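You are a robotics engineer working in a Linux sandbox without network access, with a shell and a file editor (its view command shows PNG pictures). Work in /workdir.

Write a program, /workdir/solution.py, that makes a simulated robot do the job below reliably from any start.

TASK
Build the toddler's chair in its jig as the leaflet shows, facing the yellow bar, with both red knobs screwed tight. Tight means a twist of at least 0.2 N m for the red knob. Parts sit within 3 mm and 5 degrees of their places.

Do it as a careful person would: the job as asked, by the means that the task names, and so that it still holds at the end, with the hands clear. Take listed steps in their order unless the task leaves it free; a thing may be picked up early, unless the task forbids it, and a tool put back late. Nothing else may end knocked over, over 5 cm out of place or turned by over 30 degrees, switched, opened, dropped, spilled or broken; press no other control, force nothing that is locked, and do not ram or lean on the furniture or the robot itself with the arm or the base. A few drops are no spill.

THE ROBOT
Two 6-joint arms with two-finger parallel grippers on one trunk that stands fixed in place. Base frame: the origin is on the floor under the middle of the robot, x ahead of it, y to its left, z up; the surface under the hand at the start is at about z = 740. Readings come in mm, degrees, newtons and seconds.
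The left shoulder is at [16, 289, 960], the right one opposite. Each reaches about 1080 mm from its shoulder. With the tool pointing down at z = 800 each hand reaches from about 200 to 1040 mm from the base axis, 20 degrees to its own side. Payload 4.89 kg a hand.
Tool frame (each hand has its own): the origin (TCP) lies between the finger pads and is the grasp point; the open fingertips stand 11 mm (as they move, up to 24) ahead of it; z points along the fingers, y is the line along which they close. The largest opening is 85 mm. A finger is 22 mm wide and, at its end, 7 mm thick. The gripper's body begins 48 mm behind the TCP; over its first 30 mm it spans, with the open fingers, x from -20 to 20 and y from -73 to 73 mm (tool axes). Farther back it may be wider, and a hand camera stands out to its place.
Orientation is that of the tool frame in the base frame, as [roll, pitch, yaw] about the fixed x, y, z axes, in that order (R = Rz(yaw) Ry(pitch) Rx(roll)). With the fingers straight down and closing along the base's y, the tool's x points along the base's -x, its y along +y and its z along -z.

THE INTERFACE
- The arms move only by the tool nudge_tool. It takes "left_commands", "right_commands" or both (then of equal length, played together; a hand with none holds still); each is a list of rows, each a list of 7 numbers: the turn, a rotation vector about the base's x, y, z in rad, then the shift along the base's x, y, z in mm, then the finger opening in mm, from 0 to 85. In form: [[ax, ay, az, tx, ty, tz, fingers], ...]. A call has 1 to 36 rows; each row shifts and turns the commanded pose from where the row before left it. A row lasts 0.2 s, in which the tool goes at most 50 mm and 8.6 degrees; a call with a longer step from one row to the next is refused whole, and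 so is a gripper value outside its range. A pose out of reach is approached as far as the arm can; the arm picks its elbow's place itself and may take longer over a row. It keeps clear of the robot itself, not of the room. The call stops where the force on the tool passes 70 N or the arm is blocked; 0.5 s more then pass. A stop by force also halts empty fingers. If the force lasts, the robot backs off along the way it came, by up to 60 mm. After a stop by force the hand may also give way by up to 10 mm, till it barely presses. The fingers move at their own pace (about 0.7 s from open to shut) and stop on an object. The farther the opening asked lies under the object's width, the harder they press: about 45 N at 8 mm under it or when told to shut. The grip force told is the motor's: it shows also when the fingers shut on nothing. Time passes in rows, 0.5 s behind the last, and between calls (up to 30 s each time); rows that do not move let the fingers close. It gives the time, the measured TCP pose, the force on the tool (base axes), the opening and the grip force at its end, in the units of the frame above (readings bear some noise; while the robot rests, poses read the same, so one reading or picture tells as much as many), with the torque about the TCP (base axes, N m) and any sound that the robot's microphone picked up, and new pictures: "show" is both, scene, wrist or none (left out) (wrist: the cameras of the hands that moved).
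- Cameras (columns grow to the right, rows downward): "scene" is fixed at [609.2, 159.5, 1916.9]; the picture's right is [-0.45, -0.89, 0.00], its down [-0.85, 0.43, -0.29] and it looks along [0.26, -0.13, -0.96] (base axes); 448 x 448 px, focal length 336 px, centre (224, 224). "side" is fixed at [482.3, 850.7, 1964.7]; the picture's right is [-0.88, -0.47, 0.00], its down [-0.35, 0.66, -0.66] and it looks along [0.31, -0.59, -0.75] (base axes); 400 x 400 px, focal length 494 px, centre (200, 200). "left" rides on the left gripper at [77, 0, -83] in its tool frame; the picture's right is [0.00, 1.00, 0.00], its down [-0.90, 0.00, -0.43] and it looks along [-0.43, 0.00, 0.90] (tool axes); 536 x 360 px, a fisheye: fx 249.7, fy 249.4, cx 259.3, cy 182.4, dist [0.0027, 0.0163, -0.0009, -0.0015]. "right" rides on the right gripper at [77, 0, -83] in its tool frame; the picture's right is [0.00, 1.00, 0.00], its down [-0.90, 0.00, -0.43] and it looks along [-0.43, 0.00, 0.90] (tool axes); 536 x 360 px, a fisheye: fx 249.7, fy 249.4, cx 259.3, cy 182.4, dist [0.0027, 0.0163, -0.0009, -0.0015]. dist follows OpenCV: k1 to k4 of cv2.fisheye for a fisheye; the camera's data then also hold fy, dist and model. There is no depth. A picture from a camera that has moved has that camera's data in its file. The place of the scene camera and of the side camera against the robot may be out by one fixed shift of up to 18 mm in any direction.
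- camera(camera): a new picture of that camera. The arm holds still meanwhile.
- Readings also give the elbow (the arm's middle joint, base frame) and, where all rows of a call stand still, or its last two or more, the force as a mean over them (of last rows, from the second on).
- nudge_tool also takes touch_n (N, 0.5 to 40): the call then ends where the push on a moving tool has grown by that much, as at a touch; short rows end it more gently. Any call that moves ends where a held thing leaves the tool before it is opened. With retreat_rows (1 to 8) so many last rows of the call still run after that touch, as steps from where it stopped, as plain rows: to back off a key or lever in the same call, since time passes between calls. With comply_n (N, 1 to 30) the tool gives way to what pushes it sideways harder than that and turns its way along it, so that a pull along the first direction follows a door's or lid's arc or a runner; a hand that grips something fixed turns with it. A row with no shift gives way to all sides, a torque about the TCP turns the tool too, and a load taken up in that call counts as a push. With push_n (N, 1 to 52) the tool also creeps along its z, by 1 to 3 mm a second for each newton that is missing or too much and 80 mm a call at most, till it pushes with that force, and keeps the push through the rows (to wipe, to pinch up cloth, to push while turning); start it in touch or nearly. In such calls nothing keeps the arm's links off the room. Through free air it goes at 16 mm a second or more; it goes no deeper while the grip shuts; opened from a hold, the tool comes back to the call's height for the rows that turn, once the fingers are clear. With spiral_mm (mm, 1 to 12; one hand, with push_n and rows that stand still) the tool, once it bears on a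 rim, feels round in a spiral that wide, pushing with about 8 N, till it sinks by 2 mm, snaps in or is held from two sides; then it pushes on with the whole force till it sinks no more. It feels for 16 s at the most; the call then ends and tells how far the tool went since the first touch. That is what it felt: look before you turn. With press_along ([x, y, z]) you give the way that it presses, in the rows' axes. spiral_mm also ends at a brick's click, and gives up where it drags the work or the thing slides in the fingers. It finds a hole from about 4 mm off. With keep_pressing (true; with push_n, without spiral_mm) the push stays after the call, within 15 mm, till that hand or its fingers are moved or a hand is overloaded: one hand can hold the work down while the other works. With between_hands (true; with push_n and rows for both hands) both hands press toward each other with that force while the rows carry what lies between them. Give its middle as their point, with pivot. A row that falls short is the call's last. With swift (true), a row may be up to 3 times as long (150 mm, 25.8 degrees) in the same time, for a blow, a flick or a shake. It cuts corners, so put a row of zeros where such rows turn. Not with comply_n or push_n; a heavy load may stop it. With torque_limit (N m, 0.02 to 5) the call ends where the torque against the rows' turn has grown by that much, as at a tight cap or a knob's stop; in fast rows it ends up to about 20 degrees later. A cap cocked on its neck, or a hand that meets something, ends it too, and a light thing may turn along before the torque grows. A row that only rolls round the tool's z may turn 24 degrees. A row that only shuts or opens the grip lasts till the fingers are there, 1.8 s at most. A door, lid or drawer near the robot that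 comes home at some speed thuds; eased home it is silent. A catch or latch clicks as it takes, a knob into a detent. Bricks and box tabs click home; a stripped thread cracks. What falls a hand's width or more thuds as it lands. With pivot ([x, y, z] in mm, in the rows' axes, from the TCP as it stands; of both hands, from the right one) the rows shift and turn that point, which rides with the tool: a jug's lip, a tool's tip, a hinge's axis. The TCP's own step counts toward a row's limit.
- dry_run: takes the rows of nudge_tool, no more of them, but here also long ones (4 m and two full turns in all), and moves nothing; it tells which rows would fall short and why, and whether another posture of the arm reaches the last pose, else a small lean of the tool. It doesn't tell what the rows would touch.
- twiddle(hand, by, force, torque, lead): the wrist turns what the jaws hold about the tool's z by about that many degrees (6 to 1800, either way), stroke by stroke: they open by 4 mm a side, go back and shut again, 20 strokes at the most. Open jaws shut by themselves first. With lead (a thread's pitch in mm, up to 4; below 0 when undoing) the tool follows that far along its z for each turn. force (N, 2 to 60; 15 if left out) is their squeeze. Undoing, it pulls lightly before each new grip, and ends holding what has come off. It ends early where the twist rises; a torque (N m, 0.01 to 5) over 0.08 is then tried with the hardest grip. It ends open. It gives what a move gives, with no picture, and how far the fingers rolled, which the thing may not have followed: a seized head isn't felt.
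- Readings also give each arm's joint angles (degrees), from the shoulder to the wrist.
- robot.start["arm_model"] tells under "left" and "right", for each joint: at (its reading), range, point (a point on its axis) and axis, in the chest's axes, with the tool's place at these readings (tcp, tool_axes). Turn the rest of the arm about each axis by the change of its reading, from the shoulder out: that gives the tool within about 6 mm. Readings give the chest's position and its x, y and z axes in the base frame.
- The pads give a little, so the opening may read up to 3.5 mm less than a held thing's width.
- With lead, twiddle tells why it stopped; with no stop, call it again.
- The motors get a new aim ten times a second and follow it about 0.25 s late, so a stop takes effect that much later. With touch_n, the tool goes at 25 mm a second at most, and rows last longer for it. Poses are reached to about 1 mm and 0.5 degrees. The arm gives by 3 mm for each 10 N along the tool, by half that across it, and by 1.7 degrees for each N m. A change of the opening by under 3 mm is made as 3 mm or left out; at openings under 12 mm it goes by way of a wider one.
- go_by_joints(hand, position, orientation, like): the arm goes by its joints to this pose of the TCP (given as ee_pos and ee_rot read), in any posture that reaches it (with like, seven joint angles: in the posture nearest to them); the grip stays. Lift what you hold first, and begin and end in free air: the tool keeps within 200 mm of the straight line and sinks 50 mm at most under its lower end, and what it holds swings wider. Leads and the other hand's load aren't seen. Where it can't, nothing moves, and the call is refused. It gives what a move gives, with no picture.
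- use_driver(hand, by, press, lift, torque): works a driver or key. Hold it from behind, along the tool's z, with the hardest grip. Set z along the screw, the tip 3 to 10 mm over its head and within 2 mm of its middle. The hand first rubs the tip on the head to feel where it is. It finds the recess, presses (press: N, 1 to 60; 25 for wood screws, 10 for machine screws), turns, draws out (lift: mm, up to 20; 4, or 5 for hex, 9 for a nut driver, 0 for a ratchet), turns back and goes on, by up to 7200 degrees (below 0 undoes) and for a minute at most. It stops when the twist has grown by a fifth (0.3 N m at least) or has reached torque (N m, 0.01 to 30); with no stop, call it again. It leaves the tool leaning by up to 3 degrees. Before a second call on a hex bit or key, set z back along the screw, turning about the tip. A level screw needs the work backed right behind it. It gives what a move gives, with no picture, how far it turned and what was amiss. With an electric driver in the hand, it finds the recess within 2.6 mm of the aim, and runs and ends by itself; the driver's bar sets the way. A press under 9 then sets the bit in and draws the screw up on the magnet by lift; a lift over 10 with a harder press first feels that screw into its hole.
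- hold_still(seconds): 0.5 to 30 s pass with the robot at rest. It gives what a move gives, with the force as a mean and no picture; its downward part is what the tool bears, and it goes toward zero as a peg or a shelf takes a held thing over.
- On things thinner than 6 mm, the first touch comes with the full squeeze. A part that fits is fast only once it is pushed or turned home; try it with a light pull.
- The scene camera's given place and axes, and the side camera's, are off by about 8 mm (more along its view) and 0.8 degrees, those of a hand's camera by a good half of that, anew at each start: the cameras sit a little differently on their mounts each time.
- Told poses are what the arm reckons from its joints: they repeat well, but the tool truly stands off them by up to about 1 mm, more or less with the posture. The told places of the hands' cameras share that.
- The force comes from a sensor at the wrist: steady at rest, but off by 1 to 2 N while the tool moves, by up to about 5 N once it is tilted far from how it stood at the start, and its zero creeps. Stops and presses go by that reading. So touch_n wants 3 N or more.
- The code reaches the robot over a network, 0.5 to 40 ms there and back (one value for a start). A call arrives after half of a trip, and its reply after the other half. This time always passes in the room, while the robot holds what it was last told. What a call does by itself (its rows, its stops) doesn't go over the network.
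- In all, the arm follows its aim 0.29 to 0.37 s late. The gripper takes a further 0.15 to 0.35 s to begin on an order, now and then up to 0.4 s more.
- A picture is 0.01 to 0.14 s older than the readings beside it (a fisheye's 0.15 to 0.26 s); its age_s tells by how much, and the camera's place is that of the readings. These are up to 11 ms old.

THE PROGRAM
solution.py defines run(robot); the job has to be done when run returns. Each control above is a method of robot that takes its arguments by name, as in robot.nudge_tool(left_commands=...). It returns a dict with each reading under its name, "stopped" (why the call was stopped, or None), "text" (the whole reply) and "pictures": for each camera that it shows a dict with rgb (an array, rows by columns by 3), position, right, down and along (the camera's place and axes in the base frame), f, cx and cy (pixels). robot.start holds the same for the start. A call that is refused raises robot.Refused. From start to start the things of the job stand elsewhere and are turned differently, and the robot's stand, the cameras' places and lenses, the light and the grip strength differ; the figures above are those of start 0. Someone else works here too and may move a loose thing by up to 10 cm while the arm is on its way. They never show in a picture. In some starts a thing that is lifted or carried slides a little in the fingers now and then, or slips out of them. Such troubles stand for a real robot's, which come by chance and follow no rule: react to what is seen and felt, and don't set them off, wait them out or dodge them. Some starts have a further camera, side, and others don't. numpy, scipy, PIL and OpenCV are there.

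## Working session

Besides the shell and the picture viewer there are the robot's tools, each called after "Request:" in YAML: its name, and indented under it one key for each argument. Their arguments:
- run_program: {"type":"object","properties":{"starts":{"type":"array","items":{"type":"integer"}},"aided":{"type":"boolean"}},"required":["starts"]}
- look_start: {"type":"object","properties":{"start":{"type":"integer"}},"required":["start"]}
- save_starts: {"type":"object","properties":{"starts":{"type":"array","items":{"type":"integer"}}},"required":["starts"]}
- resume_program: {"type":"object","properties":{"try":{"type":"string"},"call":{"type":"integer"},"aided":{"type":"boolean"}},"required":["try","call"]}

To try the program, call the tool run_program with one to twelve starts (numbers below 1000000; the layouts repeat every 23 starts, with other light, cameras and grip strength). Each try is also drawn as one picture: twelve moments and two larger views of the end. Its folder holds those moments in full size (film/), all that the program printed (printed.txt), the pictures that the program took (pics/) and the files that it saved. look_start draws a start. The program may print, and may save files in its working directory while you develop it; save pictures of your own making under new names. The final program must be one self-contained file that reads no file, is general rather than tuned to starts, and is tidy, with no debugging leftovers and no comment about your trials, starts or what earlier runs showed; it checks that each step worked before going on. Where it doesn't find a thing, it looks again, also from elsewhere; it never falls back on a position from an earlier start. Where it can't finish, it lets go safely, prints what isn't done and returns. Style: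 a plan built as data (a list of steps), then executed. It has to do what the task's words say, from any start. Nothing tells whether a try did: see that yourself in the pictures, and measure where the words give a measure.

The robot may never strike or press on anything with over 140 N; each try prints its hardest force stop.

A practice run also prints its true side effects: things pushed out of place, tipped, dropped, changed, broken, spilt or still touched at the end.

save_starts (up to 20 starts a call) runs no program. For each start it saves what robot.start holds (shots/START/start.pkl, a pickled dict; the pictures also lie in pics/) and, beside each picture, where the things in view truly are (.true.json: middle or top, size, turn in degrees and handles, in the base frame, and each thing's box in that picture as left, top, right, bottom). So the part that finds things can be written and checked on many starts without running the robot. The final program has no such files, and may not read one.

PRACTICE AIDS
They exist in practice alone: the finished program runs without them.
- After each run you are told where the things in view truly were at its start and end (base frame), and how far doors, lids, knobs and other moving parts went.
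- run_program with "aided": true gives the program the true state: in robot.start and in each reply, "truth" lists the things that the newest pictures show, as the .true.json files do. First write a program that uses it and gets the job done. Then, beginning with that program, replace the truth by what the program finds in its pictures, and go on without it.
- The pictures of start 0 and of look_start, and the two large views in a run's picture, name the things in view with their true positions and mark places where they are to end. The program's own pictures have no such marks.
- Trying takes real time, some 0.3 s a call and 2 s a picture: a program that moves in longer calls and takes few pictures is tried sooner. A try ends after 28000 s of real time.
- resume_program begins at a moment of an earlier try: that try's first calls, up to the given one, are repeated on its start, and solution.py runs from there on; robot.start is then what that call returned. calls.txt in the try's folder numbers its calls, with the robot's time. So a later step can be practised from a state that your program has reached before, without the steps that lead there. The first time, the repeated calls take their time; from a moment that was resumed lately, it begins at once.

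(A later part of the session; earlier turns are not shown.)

View /workdir/v/m0.png

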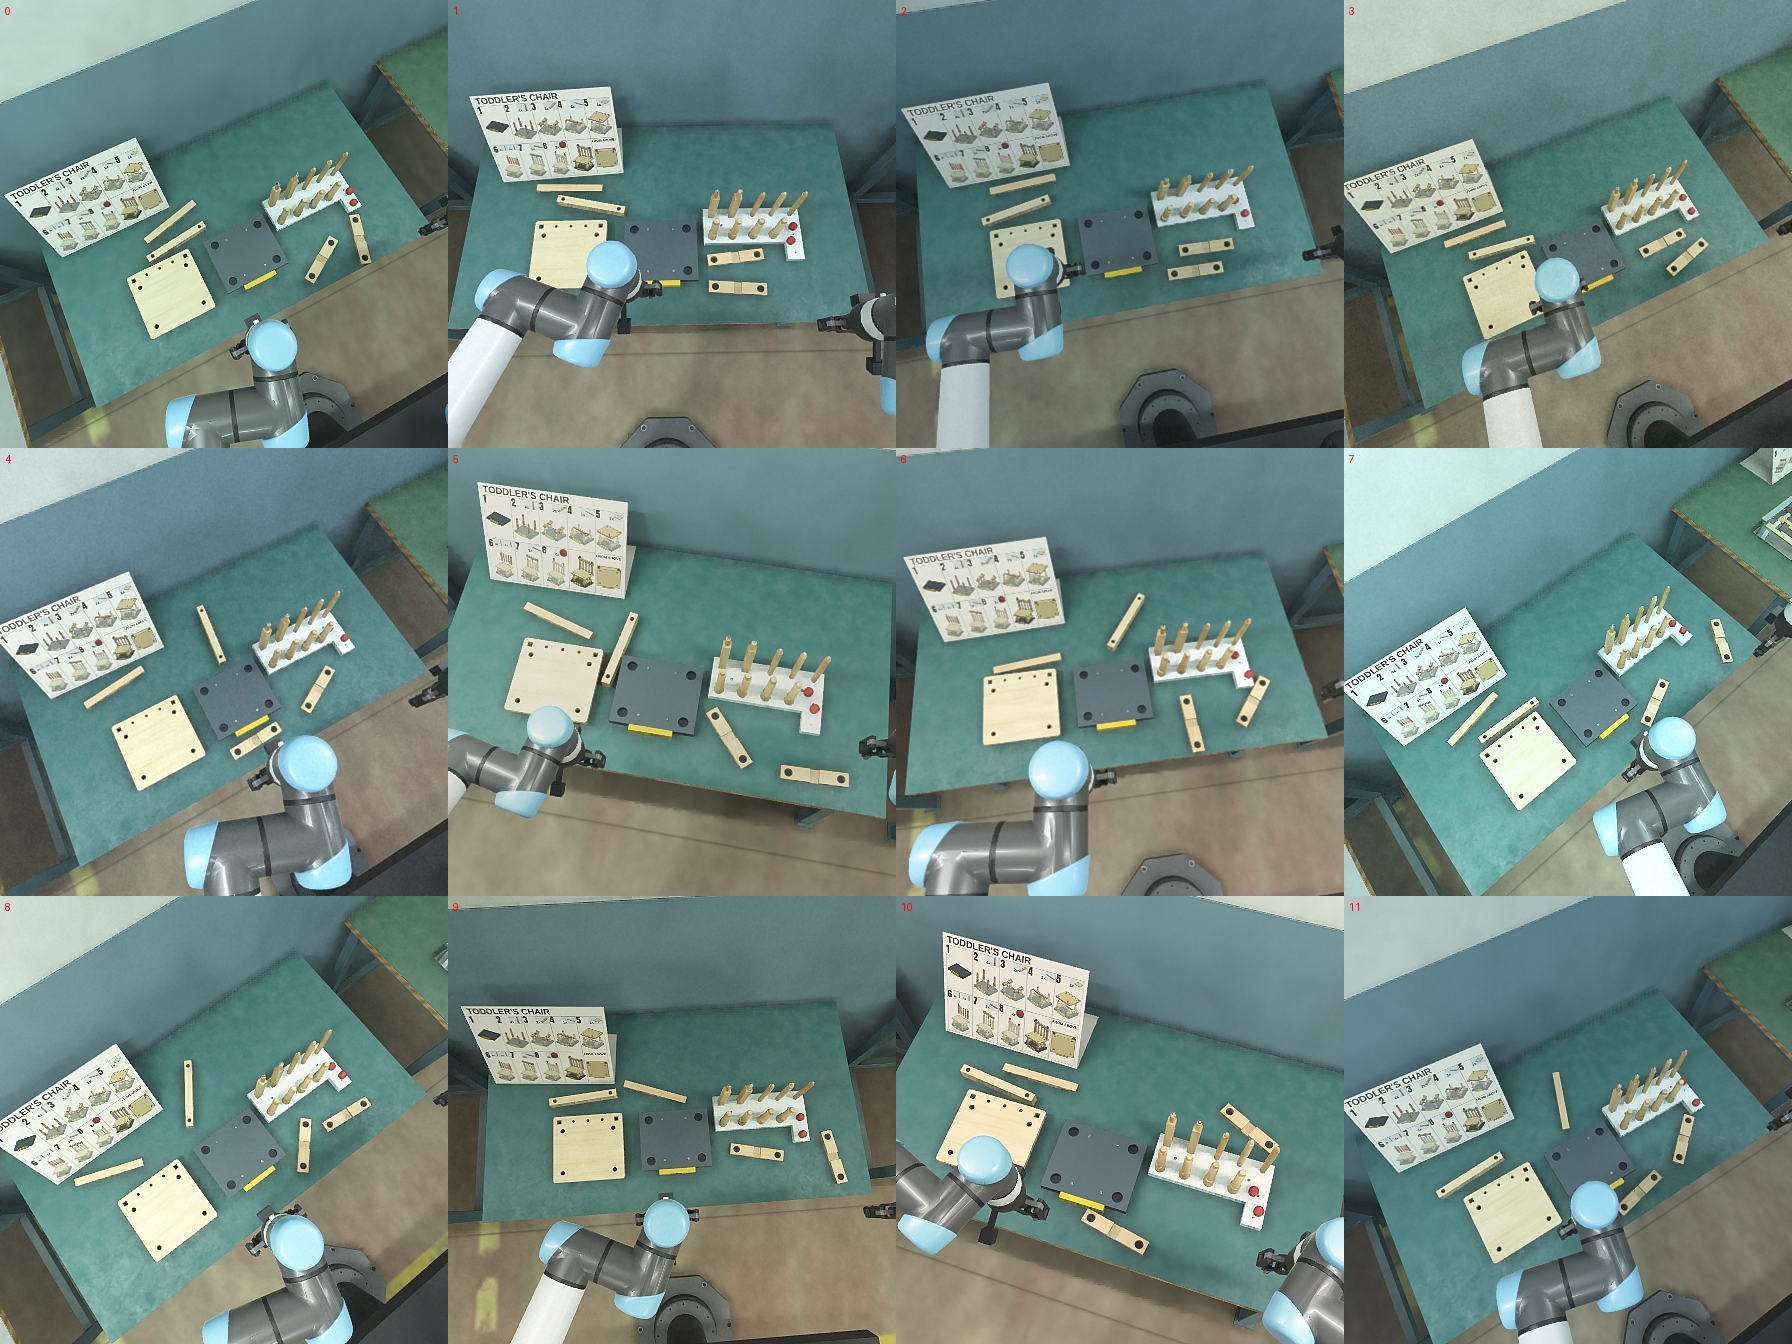

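View /workdir/v/m1.png

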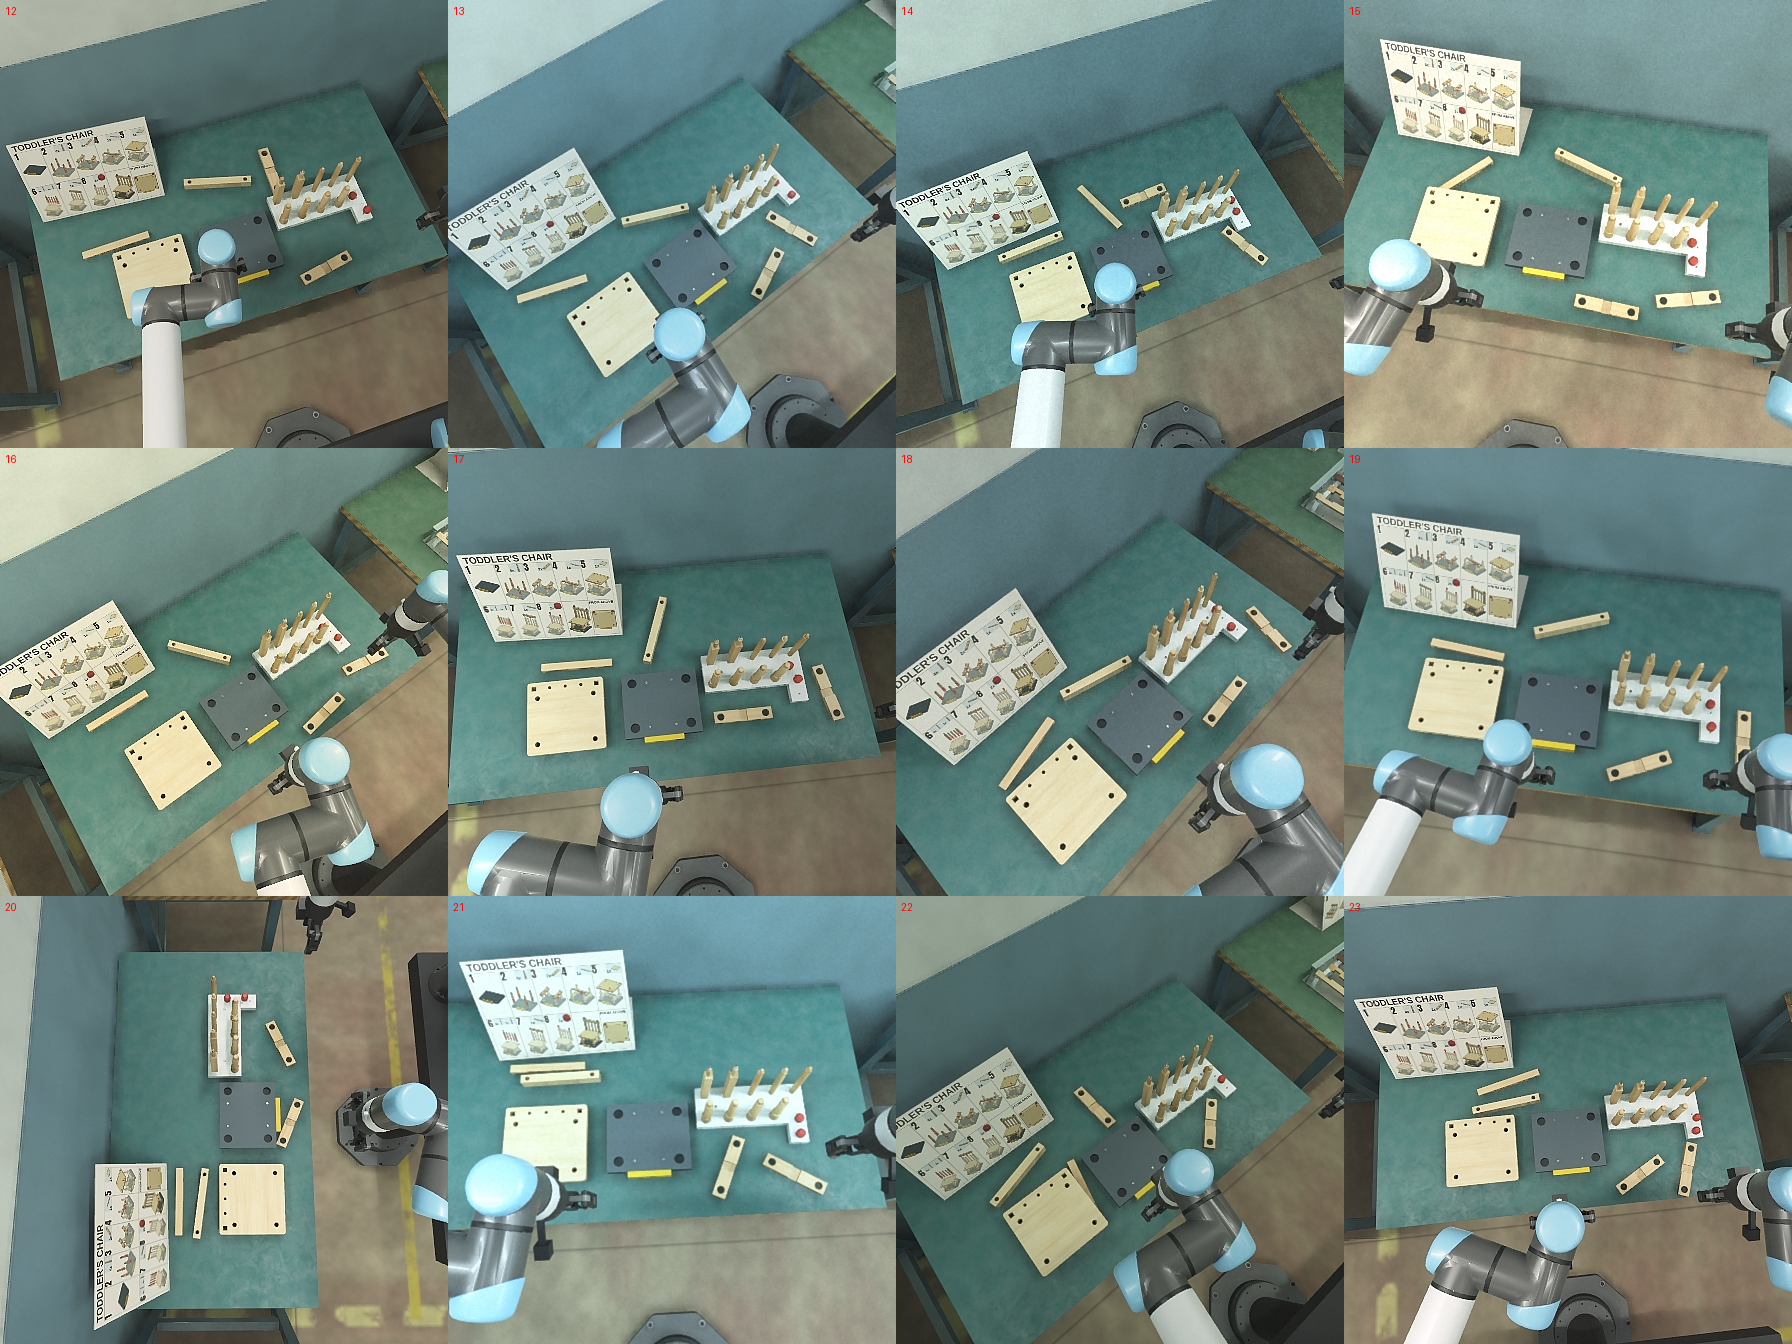

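```bash
cd /workdir; cat > tr.py <<'E'
import json,pickle
def truth(s):
    d={}
    for c in ['scene','side','left','right']:
        try: t=json.load(open(f'shots/{s}/pics/000_{c}.true.json'))['things']
        except: continue
        for x in t: d[(x['name'],tuple(x['centre']))]=x
    return [d[k] for k in sorted(d)]
E
python3 -c "
from tr import *
for s in range(0,23):
    T=truth(s)
    seat=[x for x in T if 'seat' in x['name']][0]
    o=''
    for x in T:
        n=x['name']
        if any(k in n for k in ['stretcher','rail','knob','seat']): o+=' %s(%d,%d,%d;%d%s)'%(n.split()[1][:4],*x['centre'],x['yaw'],'' if x['tilt']==0 else ' T%s'%x['tilt'])
    leg=[x for x in T if 'leg' in x['name']][0]
    print(s,o,leg['centre'],leg['yaw'])
"

```

```text
0  chai(790,290,770;-90) side(659,-227,748;-60) side(662,-388,748;-20) cros(1027,189,748;-75) knob(784,-432,774;-90) knob(828,-443,774;-89) top(944,200,757;-83) [844.0, -366.0, 823.0] -90.0
1  chai(790,290,770;-90) side(676,-239,748;-94) side(774,-240,748;-84) cros(1032,314,748;-91) knob(820,-418,774;-90) knob(868,-431,774;-68) top(961,232,757;-102) [844.0, -366.0, 823.0] -90.0
2  chai(790,390,770;-90) side(655,-133,748;88) side(724,-185,748;-92) cros(1051,385,748;-87) knob(809,-333,774;-94) knob(860,-311,774;-89) top(958,414,757;-79) [844.0, -266.0, 823.0] -90.0
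3  chai(790,340,770;-90) side(645,-287,748;105) side(727,-233,748;-88) cros(1040,367,748;-93) knob(784,-382,774;-90) knob(844,-382,774;-90) top(948,297,757;-99) [844.0, -316.0, 823.0] -90.0
4  chai(790,340,770;-90) side(646,61,748;93) side(696,-213,748;-61) cros(1031,398,748;98) knob(807,-390,774;-79) knob(865,-364,774;-91) top(1046,18,757;173) [844.0, -316.0, 823.0] -90.0
5  chai(790,340,770;-90) side(647,-404,748;92) side(713,-165,748;-140) cros(981,384,748;-107) knob(827,-386,774;-94) knob(874,-365,774;-93) top(919,180,757;171) [844.0, -316.0, 823.0] -90.0
6  chai(790,440,770;-90) side(669,-85,748;-178) side(714,-295,748;-40) cros(941,419,748;96) knob(797,-296,774;-88) knob(869,-268,774;-79) top(1051,69,757;144) [844.0, -216.0, 823.0] -90.0
7  chai(790,340,770;-90) side(667,-120,748;114) side(682,-481,748;147) cros(1024,404,748;103) knob(798,-390,774;-94) knob(844,-382,774;-90) top(935,312,757;-91) [844.0, -316.0, 823.0] -90.0
8  chai(790,340,770;-90) side(685,-321,748;-95) side(689,-139,748;-43) cros(1001,429,748;-109) knob(798,-392,774;-85) knob(844,-382,774;-90) top(1061,66,757;146) [844.0, -316.0, 823.0] -90.0
9  chai(790,290,770;-90) side(703,-534,748;9) side(736,-275,748;-102) cros(975,58,748;70) knob(784,-432,774;-90) knob(843,-433,774;-95) top(966,307,757;-85) [844.0, -366.0, 823.0] -90.0
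10  chai(790,290,770;-90) side(646,-105,748;78) side(1031,-370,748;-117) cros(1006,237,748;-90) knob(802,-441,774;-86) knob(850,-417,774;-86) top(945,340,757;-97) [844.0, -366.0, 823.0] -90.0
11  chai(790,290,770;-90) side(633,-85,748;101) side(703,-321,748;129) cros(1046,-35,748;-21) knob(784,-432,774;-90) knob(874,-444,774;-92) top(961,354,757;-87) [844.0, -366.0, 823.0] -90.0
12  chai(790,340,770;-90) side(650,-195,748;-79) side(1038,-142,748;179) cros(935,439,748;-88) knob(791,-396,774;-83) knob(854,-370,774;-88) top(1048,51,757;-104) [844.0, -316.0, 823.0] -90.0
13  chai(790,340,770;-90) side(628,-139,748;-67) side(696,-306,748;-160) cros(1006,451,748;-109) knob(784,-382,774;-90) knob(853,-369,774;-107) top(1010,38,757;-113) [844.0, -316.0, 823.0] -90.0
14  chai(790,240,770;-90) side(705,-453,748;-155) side(1021,-192,748;92) cros(1039,-21,748;-158) knob(827,-479,774;-77) knob(874,-483,774;-91) top(975,259,757;-88) [844.0, -416.0, 823.0] -90.0
15  chai(790,290,770;-90) side(629,-192,748;-93) side(690,-416,748;-76) cros(958,321,748;-43) knob(797,-420,774;-90) knob(853,-413,774;-113) top(1058,-73,757;-109) [844.0, -366.0, 823.0] -90.0
16  chai(790,340,770;-90) side(624,-163,748;-82) side(683,-411,748;81) cros(1037,410,748;-91) knob(808,-382,774;-87) knob(873,-361,774;-97) top(1054,63,757;39) [844.0, -316.0, 823.0] -90.0
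17  chai(790,390,770;-90) side(738,-149,748;-90) side(782,-427,748;-170) cros(954,358,748;89) knob(829,-334,774;-103) knob(875,-315,774;-90) top(1048,95,757;161) [844.0, -266.0, 823.0] -90.0
18  chai(790,340,770;-90) side(663,-171,748;94) side(718,-461,748;-12) cros(961,336,748;-77) knob(803,-370,774;-86) knob(877,-385,774;-92) top(983,46,757;75) [844.0, -316.0, 823.0] -90.0
19  chai(790,440,770;-90) side(667,-92,748;-66) side(776,-378,748;-2) cros(952,447,748;84) knob(800,-282,774;-101) knob(866,-278,774;-83) top(1073,147,757;-69) [844.0, -216.0, 823.0] -90.0
20  chai(790,340,770;-90) side(648,78,748;67) side(674,-219,748;-65) cros(1039,349,748;-90) knob(805,-390,774;-64) knob(869,-386,774;-81) top(963,353,757;-97) [844.0, -316.0, 823.0] -90.0
21  chai(790,340,770;-90) side(674,-356,748;59) side(703,-173,748;-24) cros(1035,350,748;-90) knob(784,-382,774;-90) knob(829,-385,774;-101) top(994,307,757;-89) [844.0, -316.0, 823.0] -90.0
22  chai(790,440,770;-90) side(727,-149,748;133) side(1020,123,748;-176) cros(804,321,748;169) knob(818,-285,774;-86) knob(876,-272,774;-89) top(978,453,757;-73) [844.0, -216.0, 823.0] -90.0
```

Request:
look_start:
  start: 22

```text
time: 0.0
left_ee_pos: [616.2, 195.2, 1009.3]
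left_ee_rot: [179.9, 0.1, 180.0]
left_contact_force: [0.0, 0.0, 0.0]
left_ft_torque: [0.0, 0.0, 0.0]
left_finger_gap: 85.1
left_finger_force: 0.2
left_joint angles: [9.1, 15.2, 0.0, 92.5, 107.7, 90.1, 9.1]
left_elbow: [169.1, 395.2, 1370.2]
right_ee_pos: [528.6, -273.8, 1072.3]
right_ee_rot: [180.0, 0.0, 180.0]
right_contact_force: [0.0, 0.0, 0.0]
right_ft_torque: [0.0, 0.0, 0.0]
right_finger_gap: 85.1
right_finger_force: 0.0
right_joint angles: [1.5, -1.8, 0.0, 102.1, 100.3, 90.0, 1.5]
right_elbow: [47.0, -413.1, 1385.0]
chest position: [-0.1, -0.0, 960.1]
chest axes: [[1.0, 0.0, 0.0], [0.0, 1.0, 0.0], [0.0, 0.0, 1.0]]
pictures: runs/003_start22/pics/000_scene.png, runs/003_start22/pics/000_right.png, runs/003_start22/pics/000_left.png, runs/003_start22/pics/000_side.png
```

```bash
cd /workdir; ls -R runs; python3 -c "
from PIL import Image
W=Image.new('RGB',(1800,1500))
im=Image.open('shots/22/pics/000_scene.png').crop((0,100,400,400)).resize((900,675),Image.LANCZOS); W.paste(im,(0,0))
im=Image.open('shots/22/pics/000_side.png').resize((800,800),Image.LANCZOS); W.paste(im,(900,0))
im=Image.open('shots/22/pics/000_left.png').resize((900,604),Image.LANCZOS); W.paste(im,(0,820))
im=Image.open('shots/22/pics/000_right.png').resize((900,604),Image.LANCZOS); W.paste(im,(900,820))
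W.save('v/a.png')
"
```

```text
runs:
003_start22

runs/003_start22:
pics

runs/003_start22/pics:
000_left.json
000_left.png
000_right.json
000_right.png
000_scene.json
000_scene.png
000_side.json
000_side.png
```

View /workdir/v/a.png

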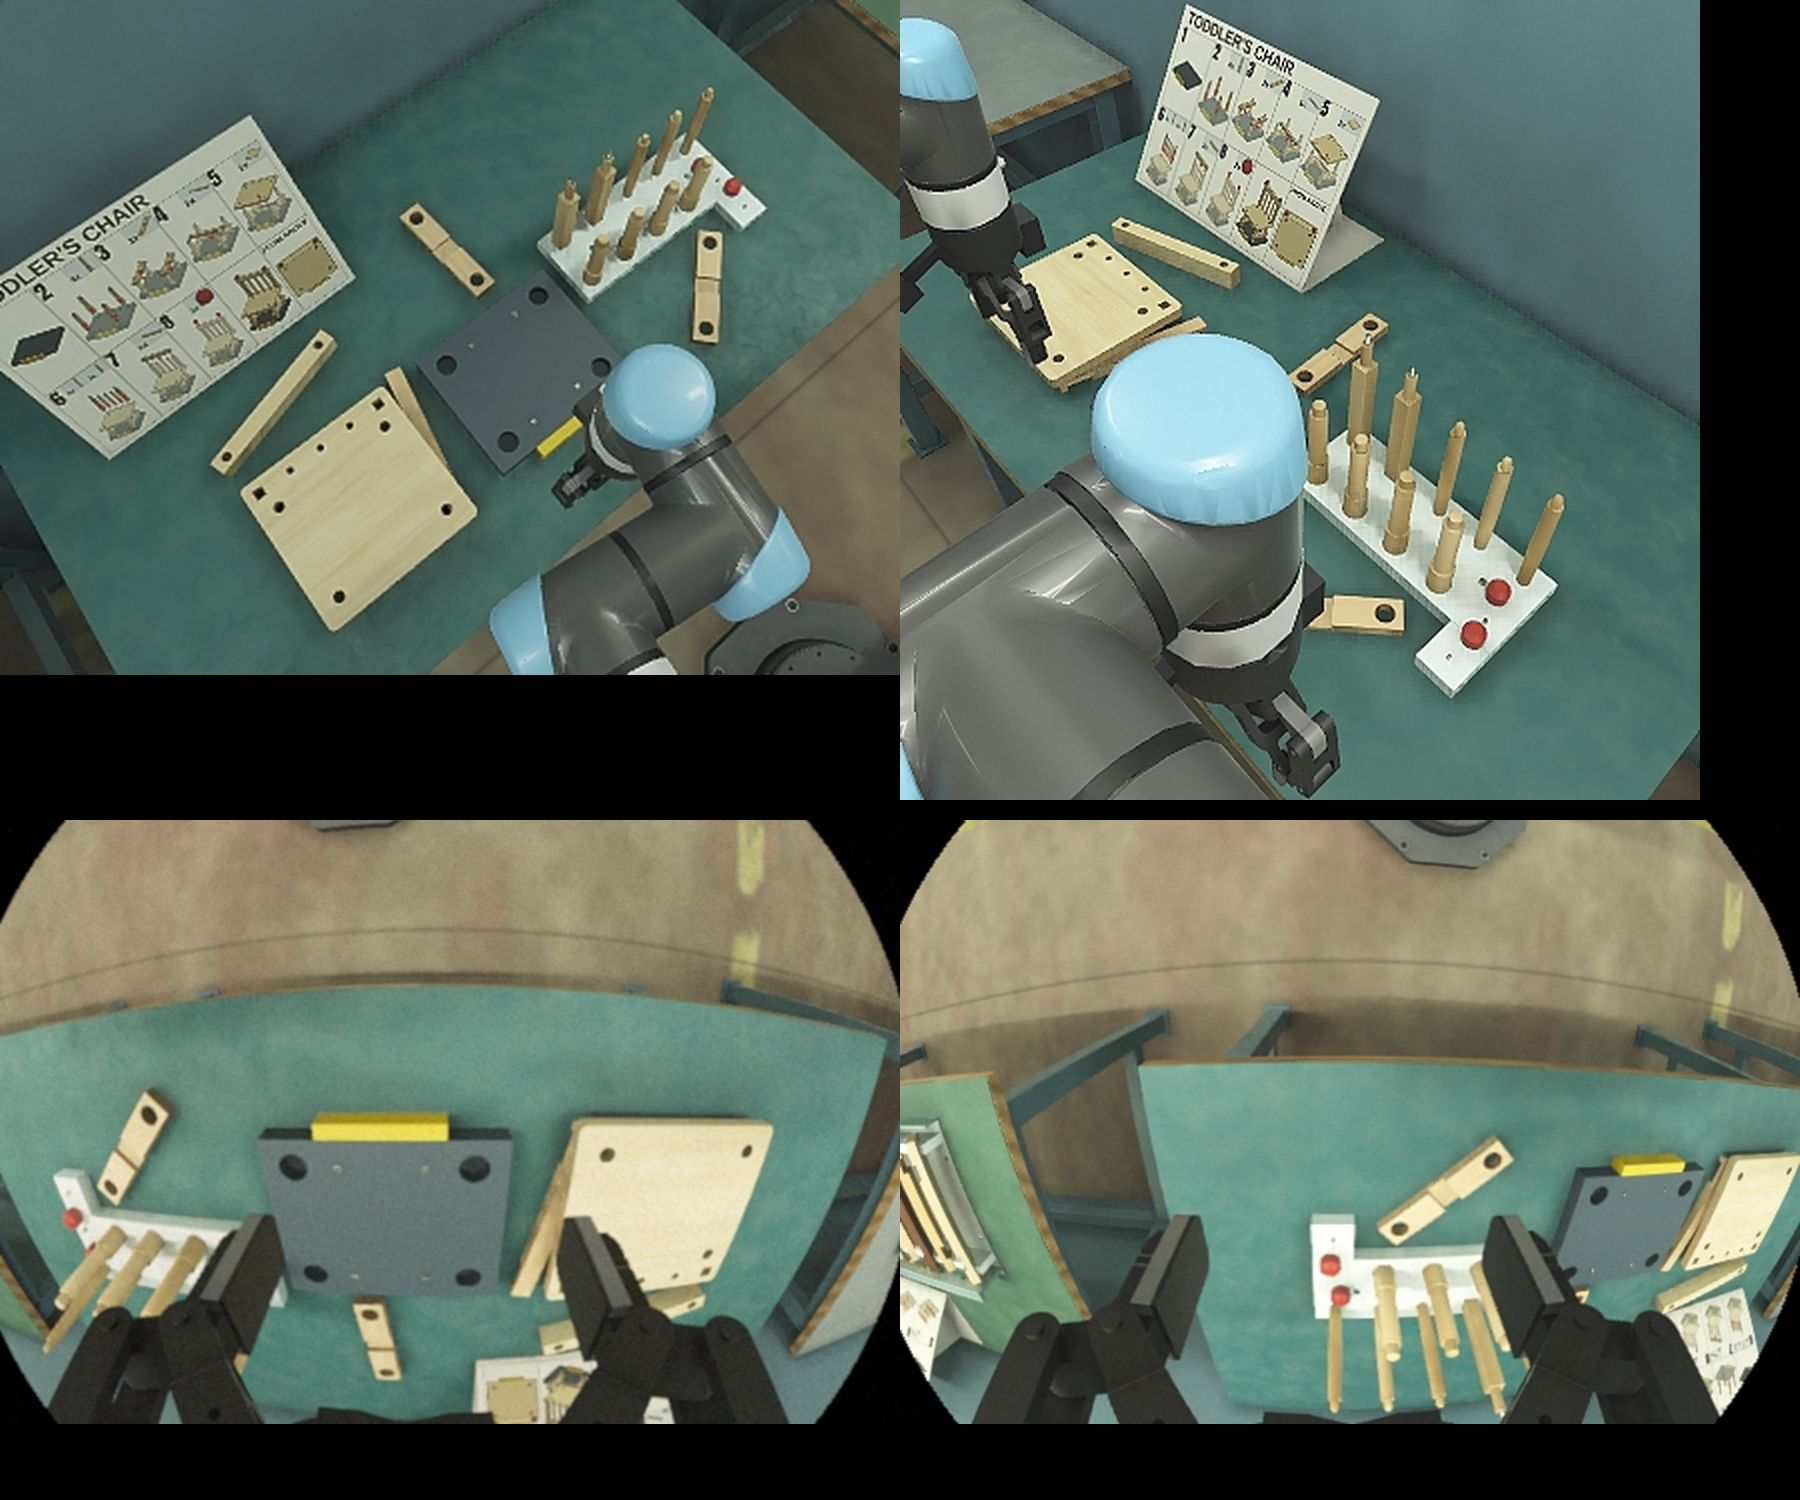

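```bash
cd /workdir; cat > base.py <<'E'
import numpy as np, pickle, math
from scipy.spatial.transform import Rotation as Rot
def rpy(a): return Rot.from_euler('xyz',a,degrees=True).as_matrix()
def down(yaw,tilt=0):
    # tool x (camera side) points to azimuth yaw
    return Rot.from_euler('z',yaw,degrees=True).as_matrix()@Rot.from_euler('y',tilt,degrees=True).as_matrix()@np.diag([1.,-1,-1])
class B:
    def __init__(s,robot):
        s.r=robot; s.last=robot.start; s.n=0
        s.p={h:np.array(robot.start[h+'_ee_pos'],float) for h in('left','right')}
        s.R={h:rpy(robot.start[h+'_ee_rot']) for h in('left','right')}
        s.g={h:85. for h in s.p}
    def go(s,h,p,R=None,g=None,step=40,**kw):
        p=np.array(p,float); R=s.R[h] if R is None else R
        if g is not None: s.g[h]=g
        rv=Rot.from_matrix(R@s.R[h].T).as_rotvec(); d=p-s.p[h]
        n=max(1,int(math.ceil(max(np.linalg.norm(d)/step,np.degrees(np.linalg.norm(rv))/8))))
        rows=[[*(rv/n),*(d/n),s.g[h]]]*n
        rows=[[float(x) for x in r] for r in rows]
        for i in range(0,n,36):
            s.last=s.r.nudge_tool(**{h+'_commands':rows[i:i+36]},**kw)
        s.p[h]=p; s.R[h]=R
        L=s.last
        print(h,'go',p.round(1),'->',L[h+'_ee_pos'],L[h+'_ee_rot'],'F',L[h+'_contact_force'],'gap',L[h+'_finger_gap'],'J',L[h+'_joint angles'],L['stopped'],'t',L['time'])
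        return L
    def shot(s,c,name):
        r=s.r.camera(camera=c)
        pickle.dump(r,open(name+'.pkl','wb'))
        return r
E
cat base.py > solution.py; cat >> solution.py <<'E'
def run(robot):
    b=B(robot)
    # leaflet: stands about x=1130..1250, y=130..600
    b.go('left',[700,300,1100])
    L=b.go('left',[850,360,1080],down(180,10))
    print(L['text'])
    r=b.shot('left','a0'); print(r['text']); print(r.keys())
    b.go('left',[950,360,1020],down(180,25)); b.shot('left','a1')
    b.go('left',[1030,250,980],down(180,25)); b.shot('left','a2')
    b.go('left',[1030,370,980],down(180,25)); b.shot('left','a3')
    b.go('left',[1030,490,980],down(180,25)); b.shot('left','a4')
    b.go('left',[1040,490,900],down(180,25)); b.shot('left','a5')
    b.go('left',[1040,370,900],down(180,25)); b.shot('left','a6')
    b.go('left',[1040,250,900],down(180,25)); b.shot('left','a7')
    b.go('left',[900,250,1000],down(180,0))
E
```

```text
(no output)
```

Request:
run_program:
  starts: [0]
  aided: true

```text
start 0: the program ran to its end; ended at 15 s after 18 calls; force stops 0; side effects: none; picture: runs/004_start0/film.png
truly, at the start (base frame, mm): turned chair leg middle [844.0, -168.0, 823.0], turned -90.0 degrees; turned chair leg middle [844.0, -234.0, 823.0], turned -90.0 degrees; turned chair leg middle [844.0, -300.0, 823.0], turned -90.0 degrees; turned chair leg middle [844.0, -366.0, 823.0], turned -90.0 degrees; bored side stretcher middle [659.0, -227.0, 748.0], turned -60.0 degrees; bored side stretcher middle [662.0, -388.0, 748.0], turned -20.0 degrees; notched cross stretcher middle [1027.0, 189.0, 748.0], turned -75.0 degrees; bored chair seat middle [790.0, 290.0, 770.0], turned -90.0 degrees; square back post middle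 [916.0, -168.0, 852.0], turned -90.0 degrees; square back post middle [916.0, -234.0, 852.0], turned -90.0 degrees; round back spindle middle [916.0, -305.0, 837.0], turned -90.0 degrees; round back spindle middle [916.0, -367.0, 837.0], turned -90.0 degrees; round back spindle middle [916.0, -429.0, 837.0], turned -90.0 degrees; thick top rail middle [944.0, 200.0, 757.0], turned -83.0 degrees; red knob middle [828.0, -443.0, 774.0], turned -89.0 degrees; red knob middle [784.0, -432.0, 774.0], turned -90.0 degrees
truly, at the end (base frame, mm): turned chair leg middle [844.0, -168.0, 823.0], turned -90.0 degrees; turned chair leg middle [844.0, -234.0, 823.0], turned -90.0 degrees; turned chair leg middle [844.0, -300.0, 823.0], turned -90.0 degrees; turned chair leg middle [844.0, -366.0, 823.0], turned -90.0 degrees; bored side stretcher middle [659.0, -227.0, 748.0], turned -60.0 degrees; bored side stretcher middle [662.0, -388.0, 748.0], turned -20.0 degrees; notched cross stretcher middle [1027.0, 189.0, 748.0], turned -75.0 degrees; bored chair seat middle [790.0, 290.0, 770.0], turned -90.0 degrees; square back post middle [916.0, -168.0, 852.0], turned -90.0 degrees; square back post middle [916.0, -234.0, 852.0], turned -90.0 degrees; round back spindle middle [916.0, -305.0, 837.0], turned -90.0 degrees; round back spindle middle [916.0, -367.0, 837.0], turned -90.0 degrees; round back spindle middle [916.0, -429.0, 837.0], turned -90.0 degrees; thick top rail middle [944.0, 200.0, 757.0], turned -83.0 degrees; red knob middle [828.0, -443.0, 774.0], turned -89.0 degrees; red knob middle [784.0, -432.0, 774.0], turned -90.0 degrees
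left go [ 700.  300. 1100.] -> [699.8, 299.9, 1100.2] [-179.8, 0.0, -180.0] F [-0.1, -0.1, 0.1] gap 85.2 J [-1.3, 20.0, 0.0, 72.5, 92.5, 89.8, -1.3] None t 2.0
left go [ 850.  360. 1080.] -> [850.1, 359.8, 1080.3] [180.0, 9.8, -180.0] F [-0.4, -0.1, -0.3] gap 85.2 J [-5.7, 35.8, 0.0, 54.6, 100.2, 89.0, -5.6] None t 3.7
time: 3.7
left_ee_pos: [850.1, 359.8, 1080.3]
left_ee_rot: [180.0, 9.8, -180.0]
left_contact_force: [-0.4, -0.1, -0.3]
left_ft_torque: [0.03, -0.09, 0.0]
left_finger_gap: 85.2
left_finger_force: 0.1
left_joint angles: [-5.7, 35.8, 0.0, 54.6, 100.2, 89.0, -5.6]
left_elbow: [307.9, 437.8, 1304.9]
right_ee_pos: [587.0, -482.9, 1002.7]
right_ee_rot: [-180.0, 0.1, -180.0]
right_contact_force: [-0.3, 0.1, -0.3]
right_ft_torque: [-0.01, -0.03, -0.01]
right_finger_gap: 85.2
right_finger_force: 0.0
right_joint angles: [-21.4, 6.2, 0.0, 104.3, 110.7, 90.0, -21.4]
right_elbow: [106.0, -430.0, 1382.1]
left joints allow a turn about the tool's z of: [170.0, -180.0]
chest position: [-0.2, 0.1, 960.1]
chest axes: [[1.0, 0.0, 0.0001], [0.0, 1.0, 0.0], [-0.0001, 0.0, 1.0]]
taken
dict_keys(['stopped', 'text', 'taken', 'truth', 'pictures'])
left go [ 950.  360. 1020.] -> [949.7, 359.4, 1020.4] [-179.9, 25.0, 180.0] F [-0.3, 0.7, 1.5] gap 85.2 J [-5.4, 45.0, 0.0, 54.2, 124.1, 87.6, -4.9] None t 5.0
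left go [1030.  250.  980.] -> [1030.0, 249.3, 979.3] [-180.0, 25.0, 180.0] F [0.2, 0.6, 0.7] gap 85.2 J [2.4, 67.5, 0.0, 17.5, 110.0, 91.0, 2.2] None t 6.6
left go [1030.  370.  980.] -> [1029.8, 370.0, 979.9] [-179.9, 25.1, -179.9] F [-0.3, 0.6, 0.7] gap 85.2 J [-5.6, 62.1, 0.0, 28.2, 115.3, 87.5, -5.0] None t 8.0
left go [1030.  490.  980.] -> [1030.0, 489.6, 980.5] [-179.8, 25.1, 180.0] F [-0.9, 0.5, 1.3] gap 85.2 J [-13.5, 62.4, 0.0, 27.4, 114.3, 84.1, -12.2] None t 9.3
left go [1040.  490.  900.] -> [1039.6, 489.5, 900.7] [-179.9, 25.2, 180.0] F [-0.2, 0.5, 0.8] gap 85.2 J [-13.3, 66.5, 0.0, 31.1, 122.1, 84.3, -12.1] None t 10.6
left go [1040.  370.  900.] -> [1039.9, 369.5, 900.3] [-180.0, 25.1, 180.0] F [-0.6, 0.6, 1.1] gap 85.2 J [-5.5, 66.3, 0.0, 31.5, 122.8, 87.7, -4.9] None t 11.9
left go [1040.  250.  900.] -> [1040.2, 249.8, 900.9] [-180.0, 25.1, -179.9] F [-0.8, 0.5, 0.4] gap 85.2 J [2.4, 71.0, 0.0, 22.1, 118.2, 91.0, 2.2] None t 13.2
left go [ 900.  250. 1000.] -> [900.3, 249.6, 999.7] [-180.0, 0.5, 180.0] F [-0.1, -0.3, -0.1] gap 85.2 J [2.5, 56.7, 0.0, 26.3, 83.5, 90.0, 2.5] None t 14.8
```

```bash
cd /workdir; ls runs/004_start0 runs/004_start0/pics; cat runs/004_start0/calls.txt | head -20; python3 -c "
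from PIL import Image
import pickle
W=Image.new('RGB',(1608*1,1080+360))
for i in range(8):
    r=pickle.load(open(f'runs/004_start0/a{i}.pkl','rb'))
    im=Image.fromarray(r['pictures']['left']['rgb']).rotate(180)
    W.paste(im,(536*(i%3),360*(i//3)))
W.crop((0,0,1608,1080)).save('v/a.png')
"
```

```text
runs/004_start0:
a0.pkl
a1.pkl
a2.pkl
a3.pkl
a4.pkl
a5.pkl
a6.pkl
a7.pkl
calls.txt
film
film.png
pics
printed.txt
solution.py

runs/004_start0/pics:
000_left.json
000_left.png
000_right.json
000_right.png
000_scene.json
000_scene.png
000_side.json
000_side.png
003_left.json
003_left.png
005_left.json
005_left.png
008_left.json
008_left.png
010_left.json
010_left.png
012_left.json
012_left.png
014_left.json
014_left.png
017_left.json
017_left.png
019_left.json
019_left.png
1 2.0 s nudge_tool
2 3.7 s nudge_tool
3 3.7 s camera
4 5.0 s nudge_tool
5 5.0 s camera
6 6.6 s nudge_tool
7 6.6 s camera
8 8.0 s nudge_tool
9 8.1 s camera
10 9.3 s nudge_tool
11 9.3 s camera
12 10.6 s nudge_tool
13 10.6 s camera
14 11.9 s nudge_tool
15 11.9 s camera
16 13.2 s nudge_tool
17 13.2 s camera
18 14.8 s nudge_tool
```

View /workdir/v/a.png

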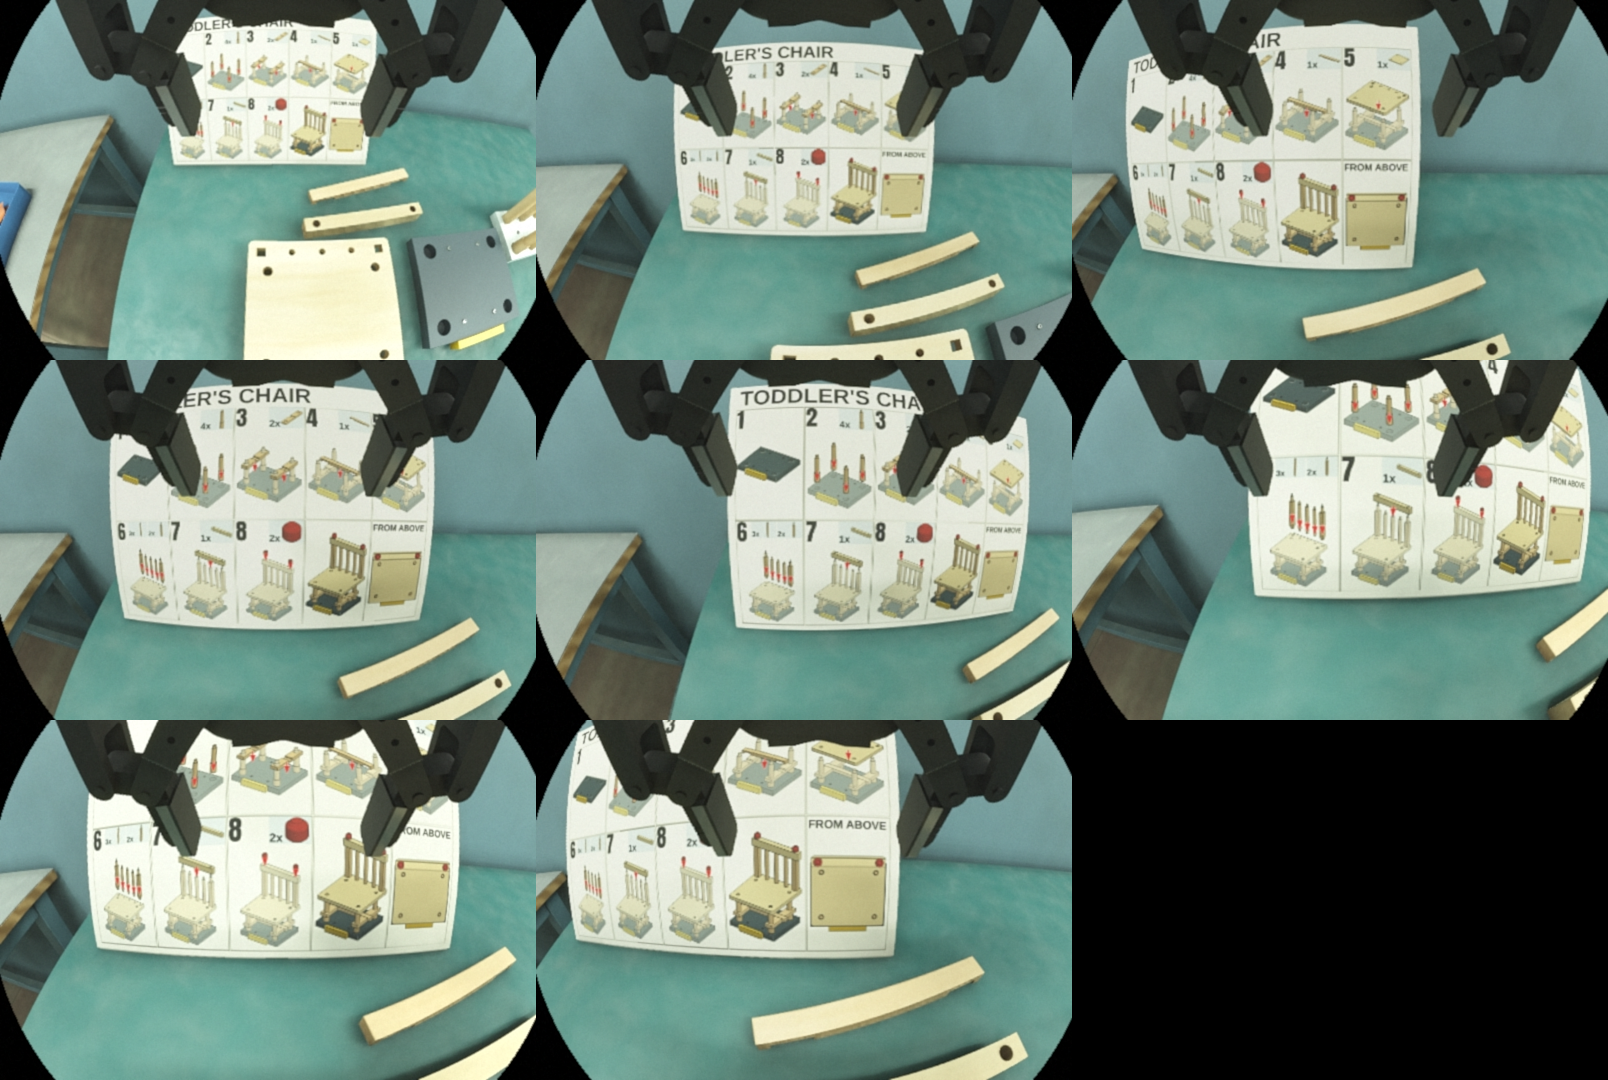

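View /workdir/runs/004_start0/film.png

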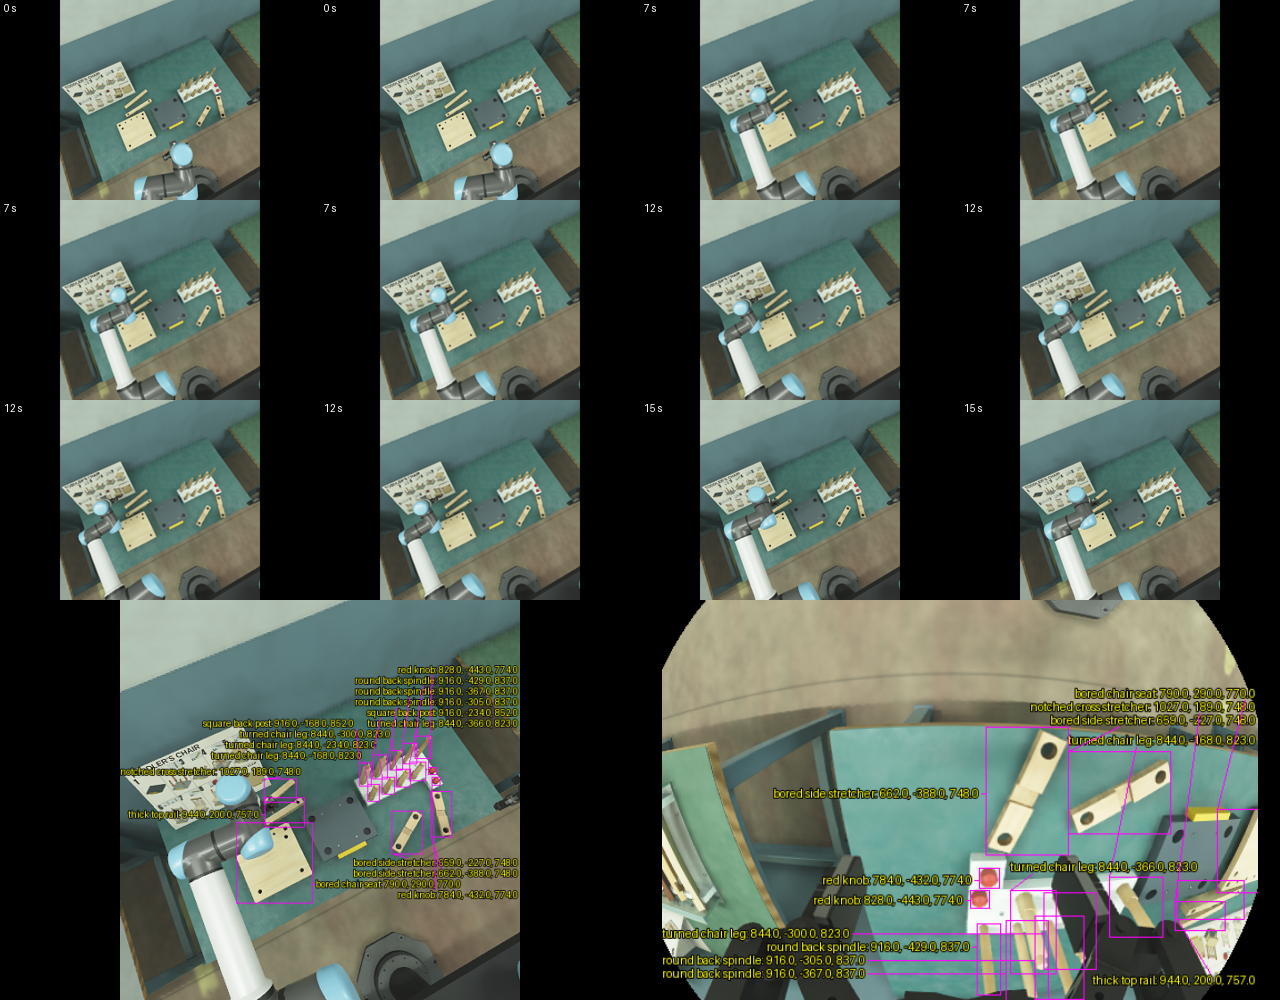

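```bash
cd /workdir; cat base.py > solution.py; cat >> solution.py <<'E'
def run(robot):
    b=B(robot)
    b.go('left',[700,300,1100])
    b.go('left',[950,360,1020],down(180,25))
    b.go('left',[1090,330,960],down(180,35)); b.shot('left','a0')
    b.go('left',[1120,400,960],down(180,45)); b.shot('left','a1')
    b.go('left',[1120,300,960],down(180,45)); b.shot('left','a2')
    b.go('left',[1080,270,860],down(180,35)); b.shot('left','a3')
    b.go('left',[1080,480,860],down(180,35)); b.shot('left','a4')
    b.go('left',[900,290,950],down(180,0))
    b.go('left',[850,290,880],down(180,-15)); b.shot('left','s0')
    b.go('left',[880,380,820],down(180,-15)); b.shot('left','s1')
    b.go('left',[880,200,820],down(180,-15)); b.shot('left','s2')
    b.go('left',[740,200,830],down(180,-15)); b.shot('left','s3')
    b.go('left',[640,290,800],down(180,50)); b.shot('left','s4')
    b.go('left',[640,290,900],down(180,0))
    b.go('left',[820,0,880],down(180,-15)); b.shot('left','j0')
    b.go('left',[760,80,810],down(180,-15)); b.shot('left','j1')
    b.go('left',[760,80,1000],down(180,0))
    b.go('left',[600,400,1050],down(180,0))
    b.go('right',[680,-227,830],down(180,-15)); b.shot('right','t0')
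    b.go('right',[740,-270,880],down(180,30)); b.shot('right','r0')
    b.go('right',[770,-200,850],down(180,60)); b.shot('right','r1')
    b.go('right',[770,-270,830],down(180,60)); b.shot('right','r2')
    b.go('right',[740,-430,830],down(180,40)); b.shot('right','r3')
    b.go('right',[740,-430,1010],down(180,0))
    b.go('right',[920,-270,1010],down(180,-15)); b.shot('right','r4')
    b.go('right',[920,-200,990],down(180,-15)); b.shot('right','r5')
    b.go('right',[880,-200,990],down(180,50)); b.shot('right','r6')
    b.go('right',[880,-400,1000],down(180,0)); b.shot('right','r7')
E
cat > mont.py <<'E'
import sys,pickle
from PIL import Image, ImageDraw
def mont(d,names,out='v/a.png',cols=3,sc=1,rot=True,crop=None):
    ims=[]
    for n in names:
        r=pickle.load(open(f'{d}/{n}.pkl','rb'))
        p=list(r['pictures'].values())[0] if 'pictures' in r else r
        im=Image.fromarray(p['rgb'])
        if rot: im=im.rotate(180)
        if crop: im=im.crop(crop)
        im=im.resize((int(im.width*sc),int(im.height*sc)),Image.LANCZOS); ImageDraw.Draw(im).text((4,4),n,fill=(255,0,0)); ims.append(im)
    w,h=ims[0].size
    W=Image.new('RGB',(w*cols,h*((len(ims)+cols-1)//cols)))
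    for i,im in enumerate(ims): W.paste(im,(w*(i%cols),h*(i//cols)))
    W.save(out)
E
```

```text
(no output)
```

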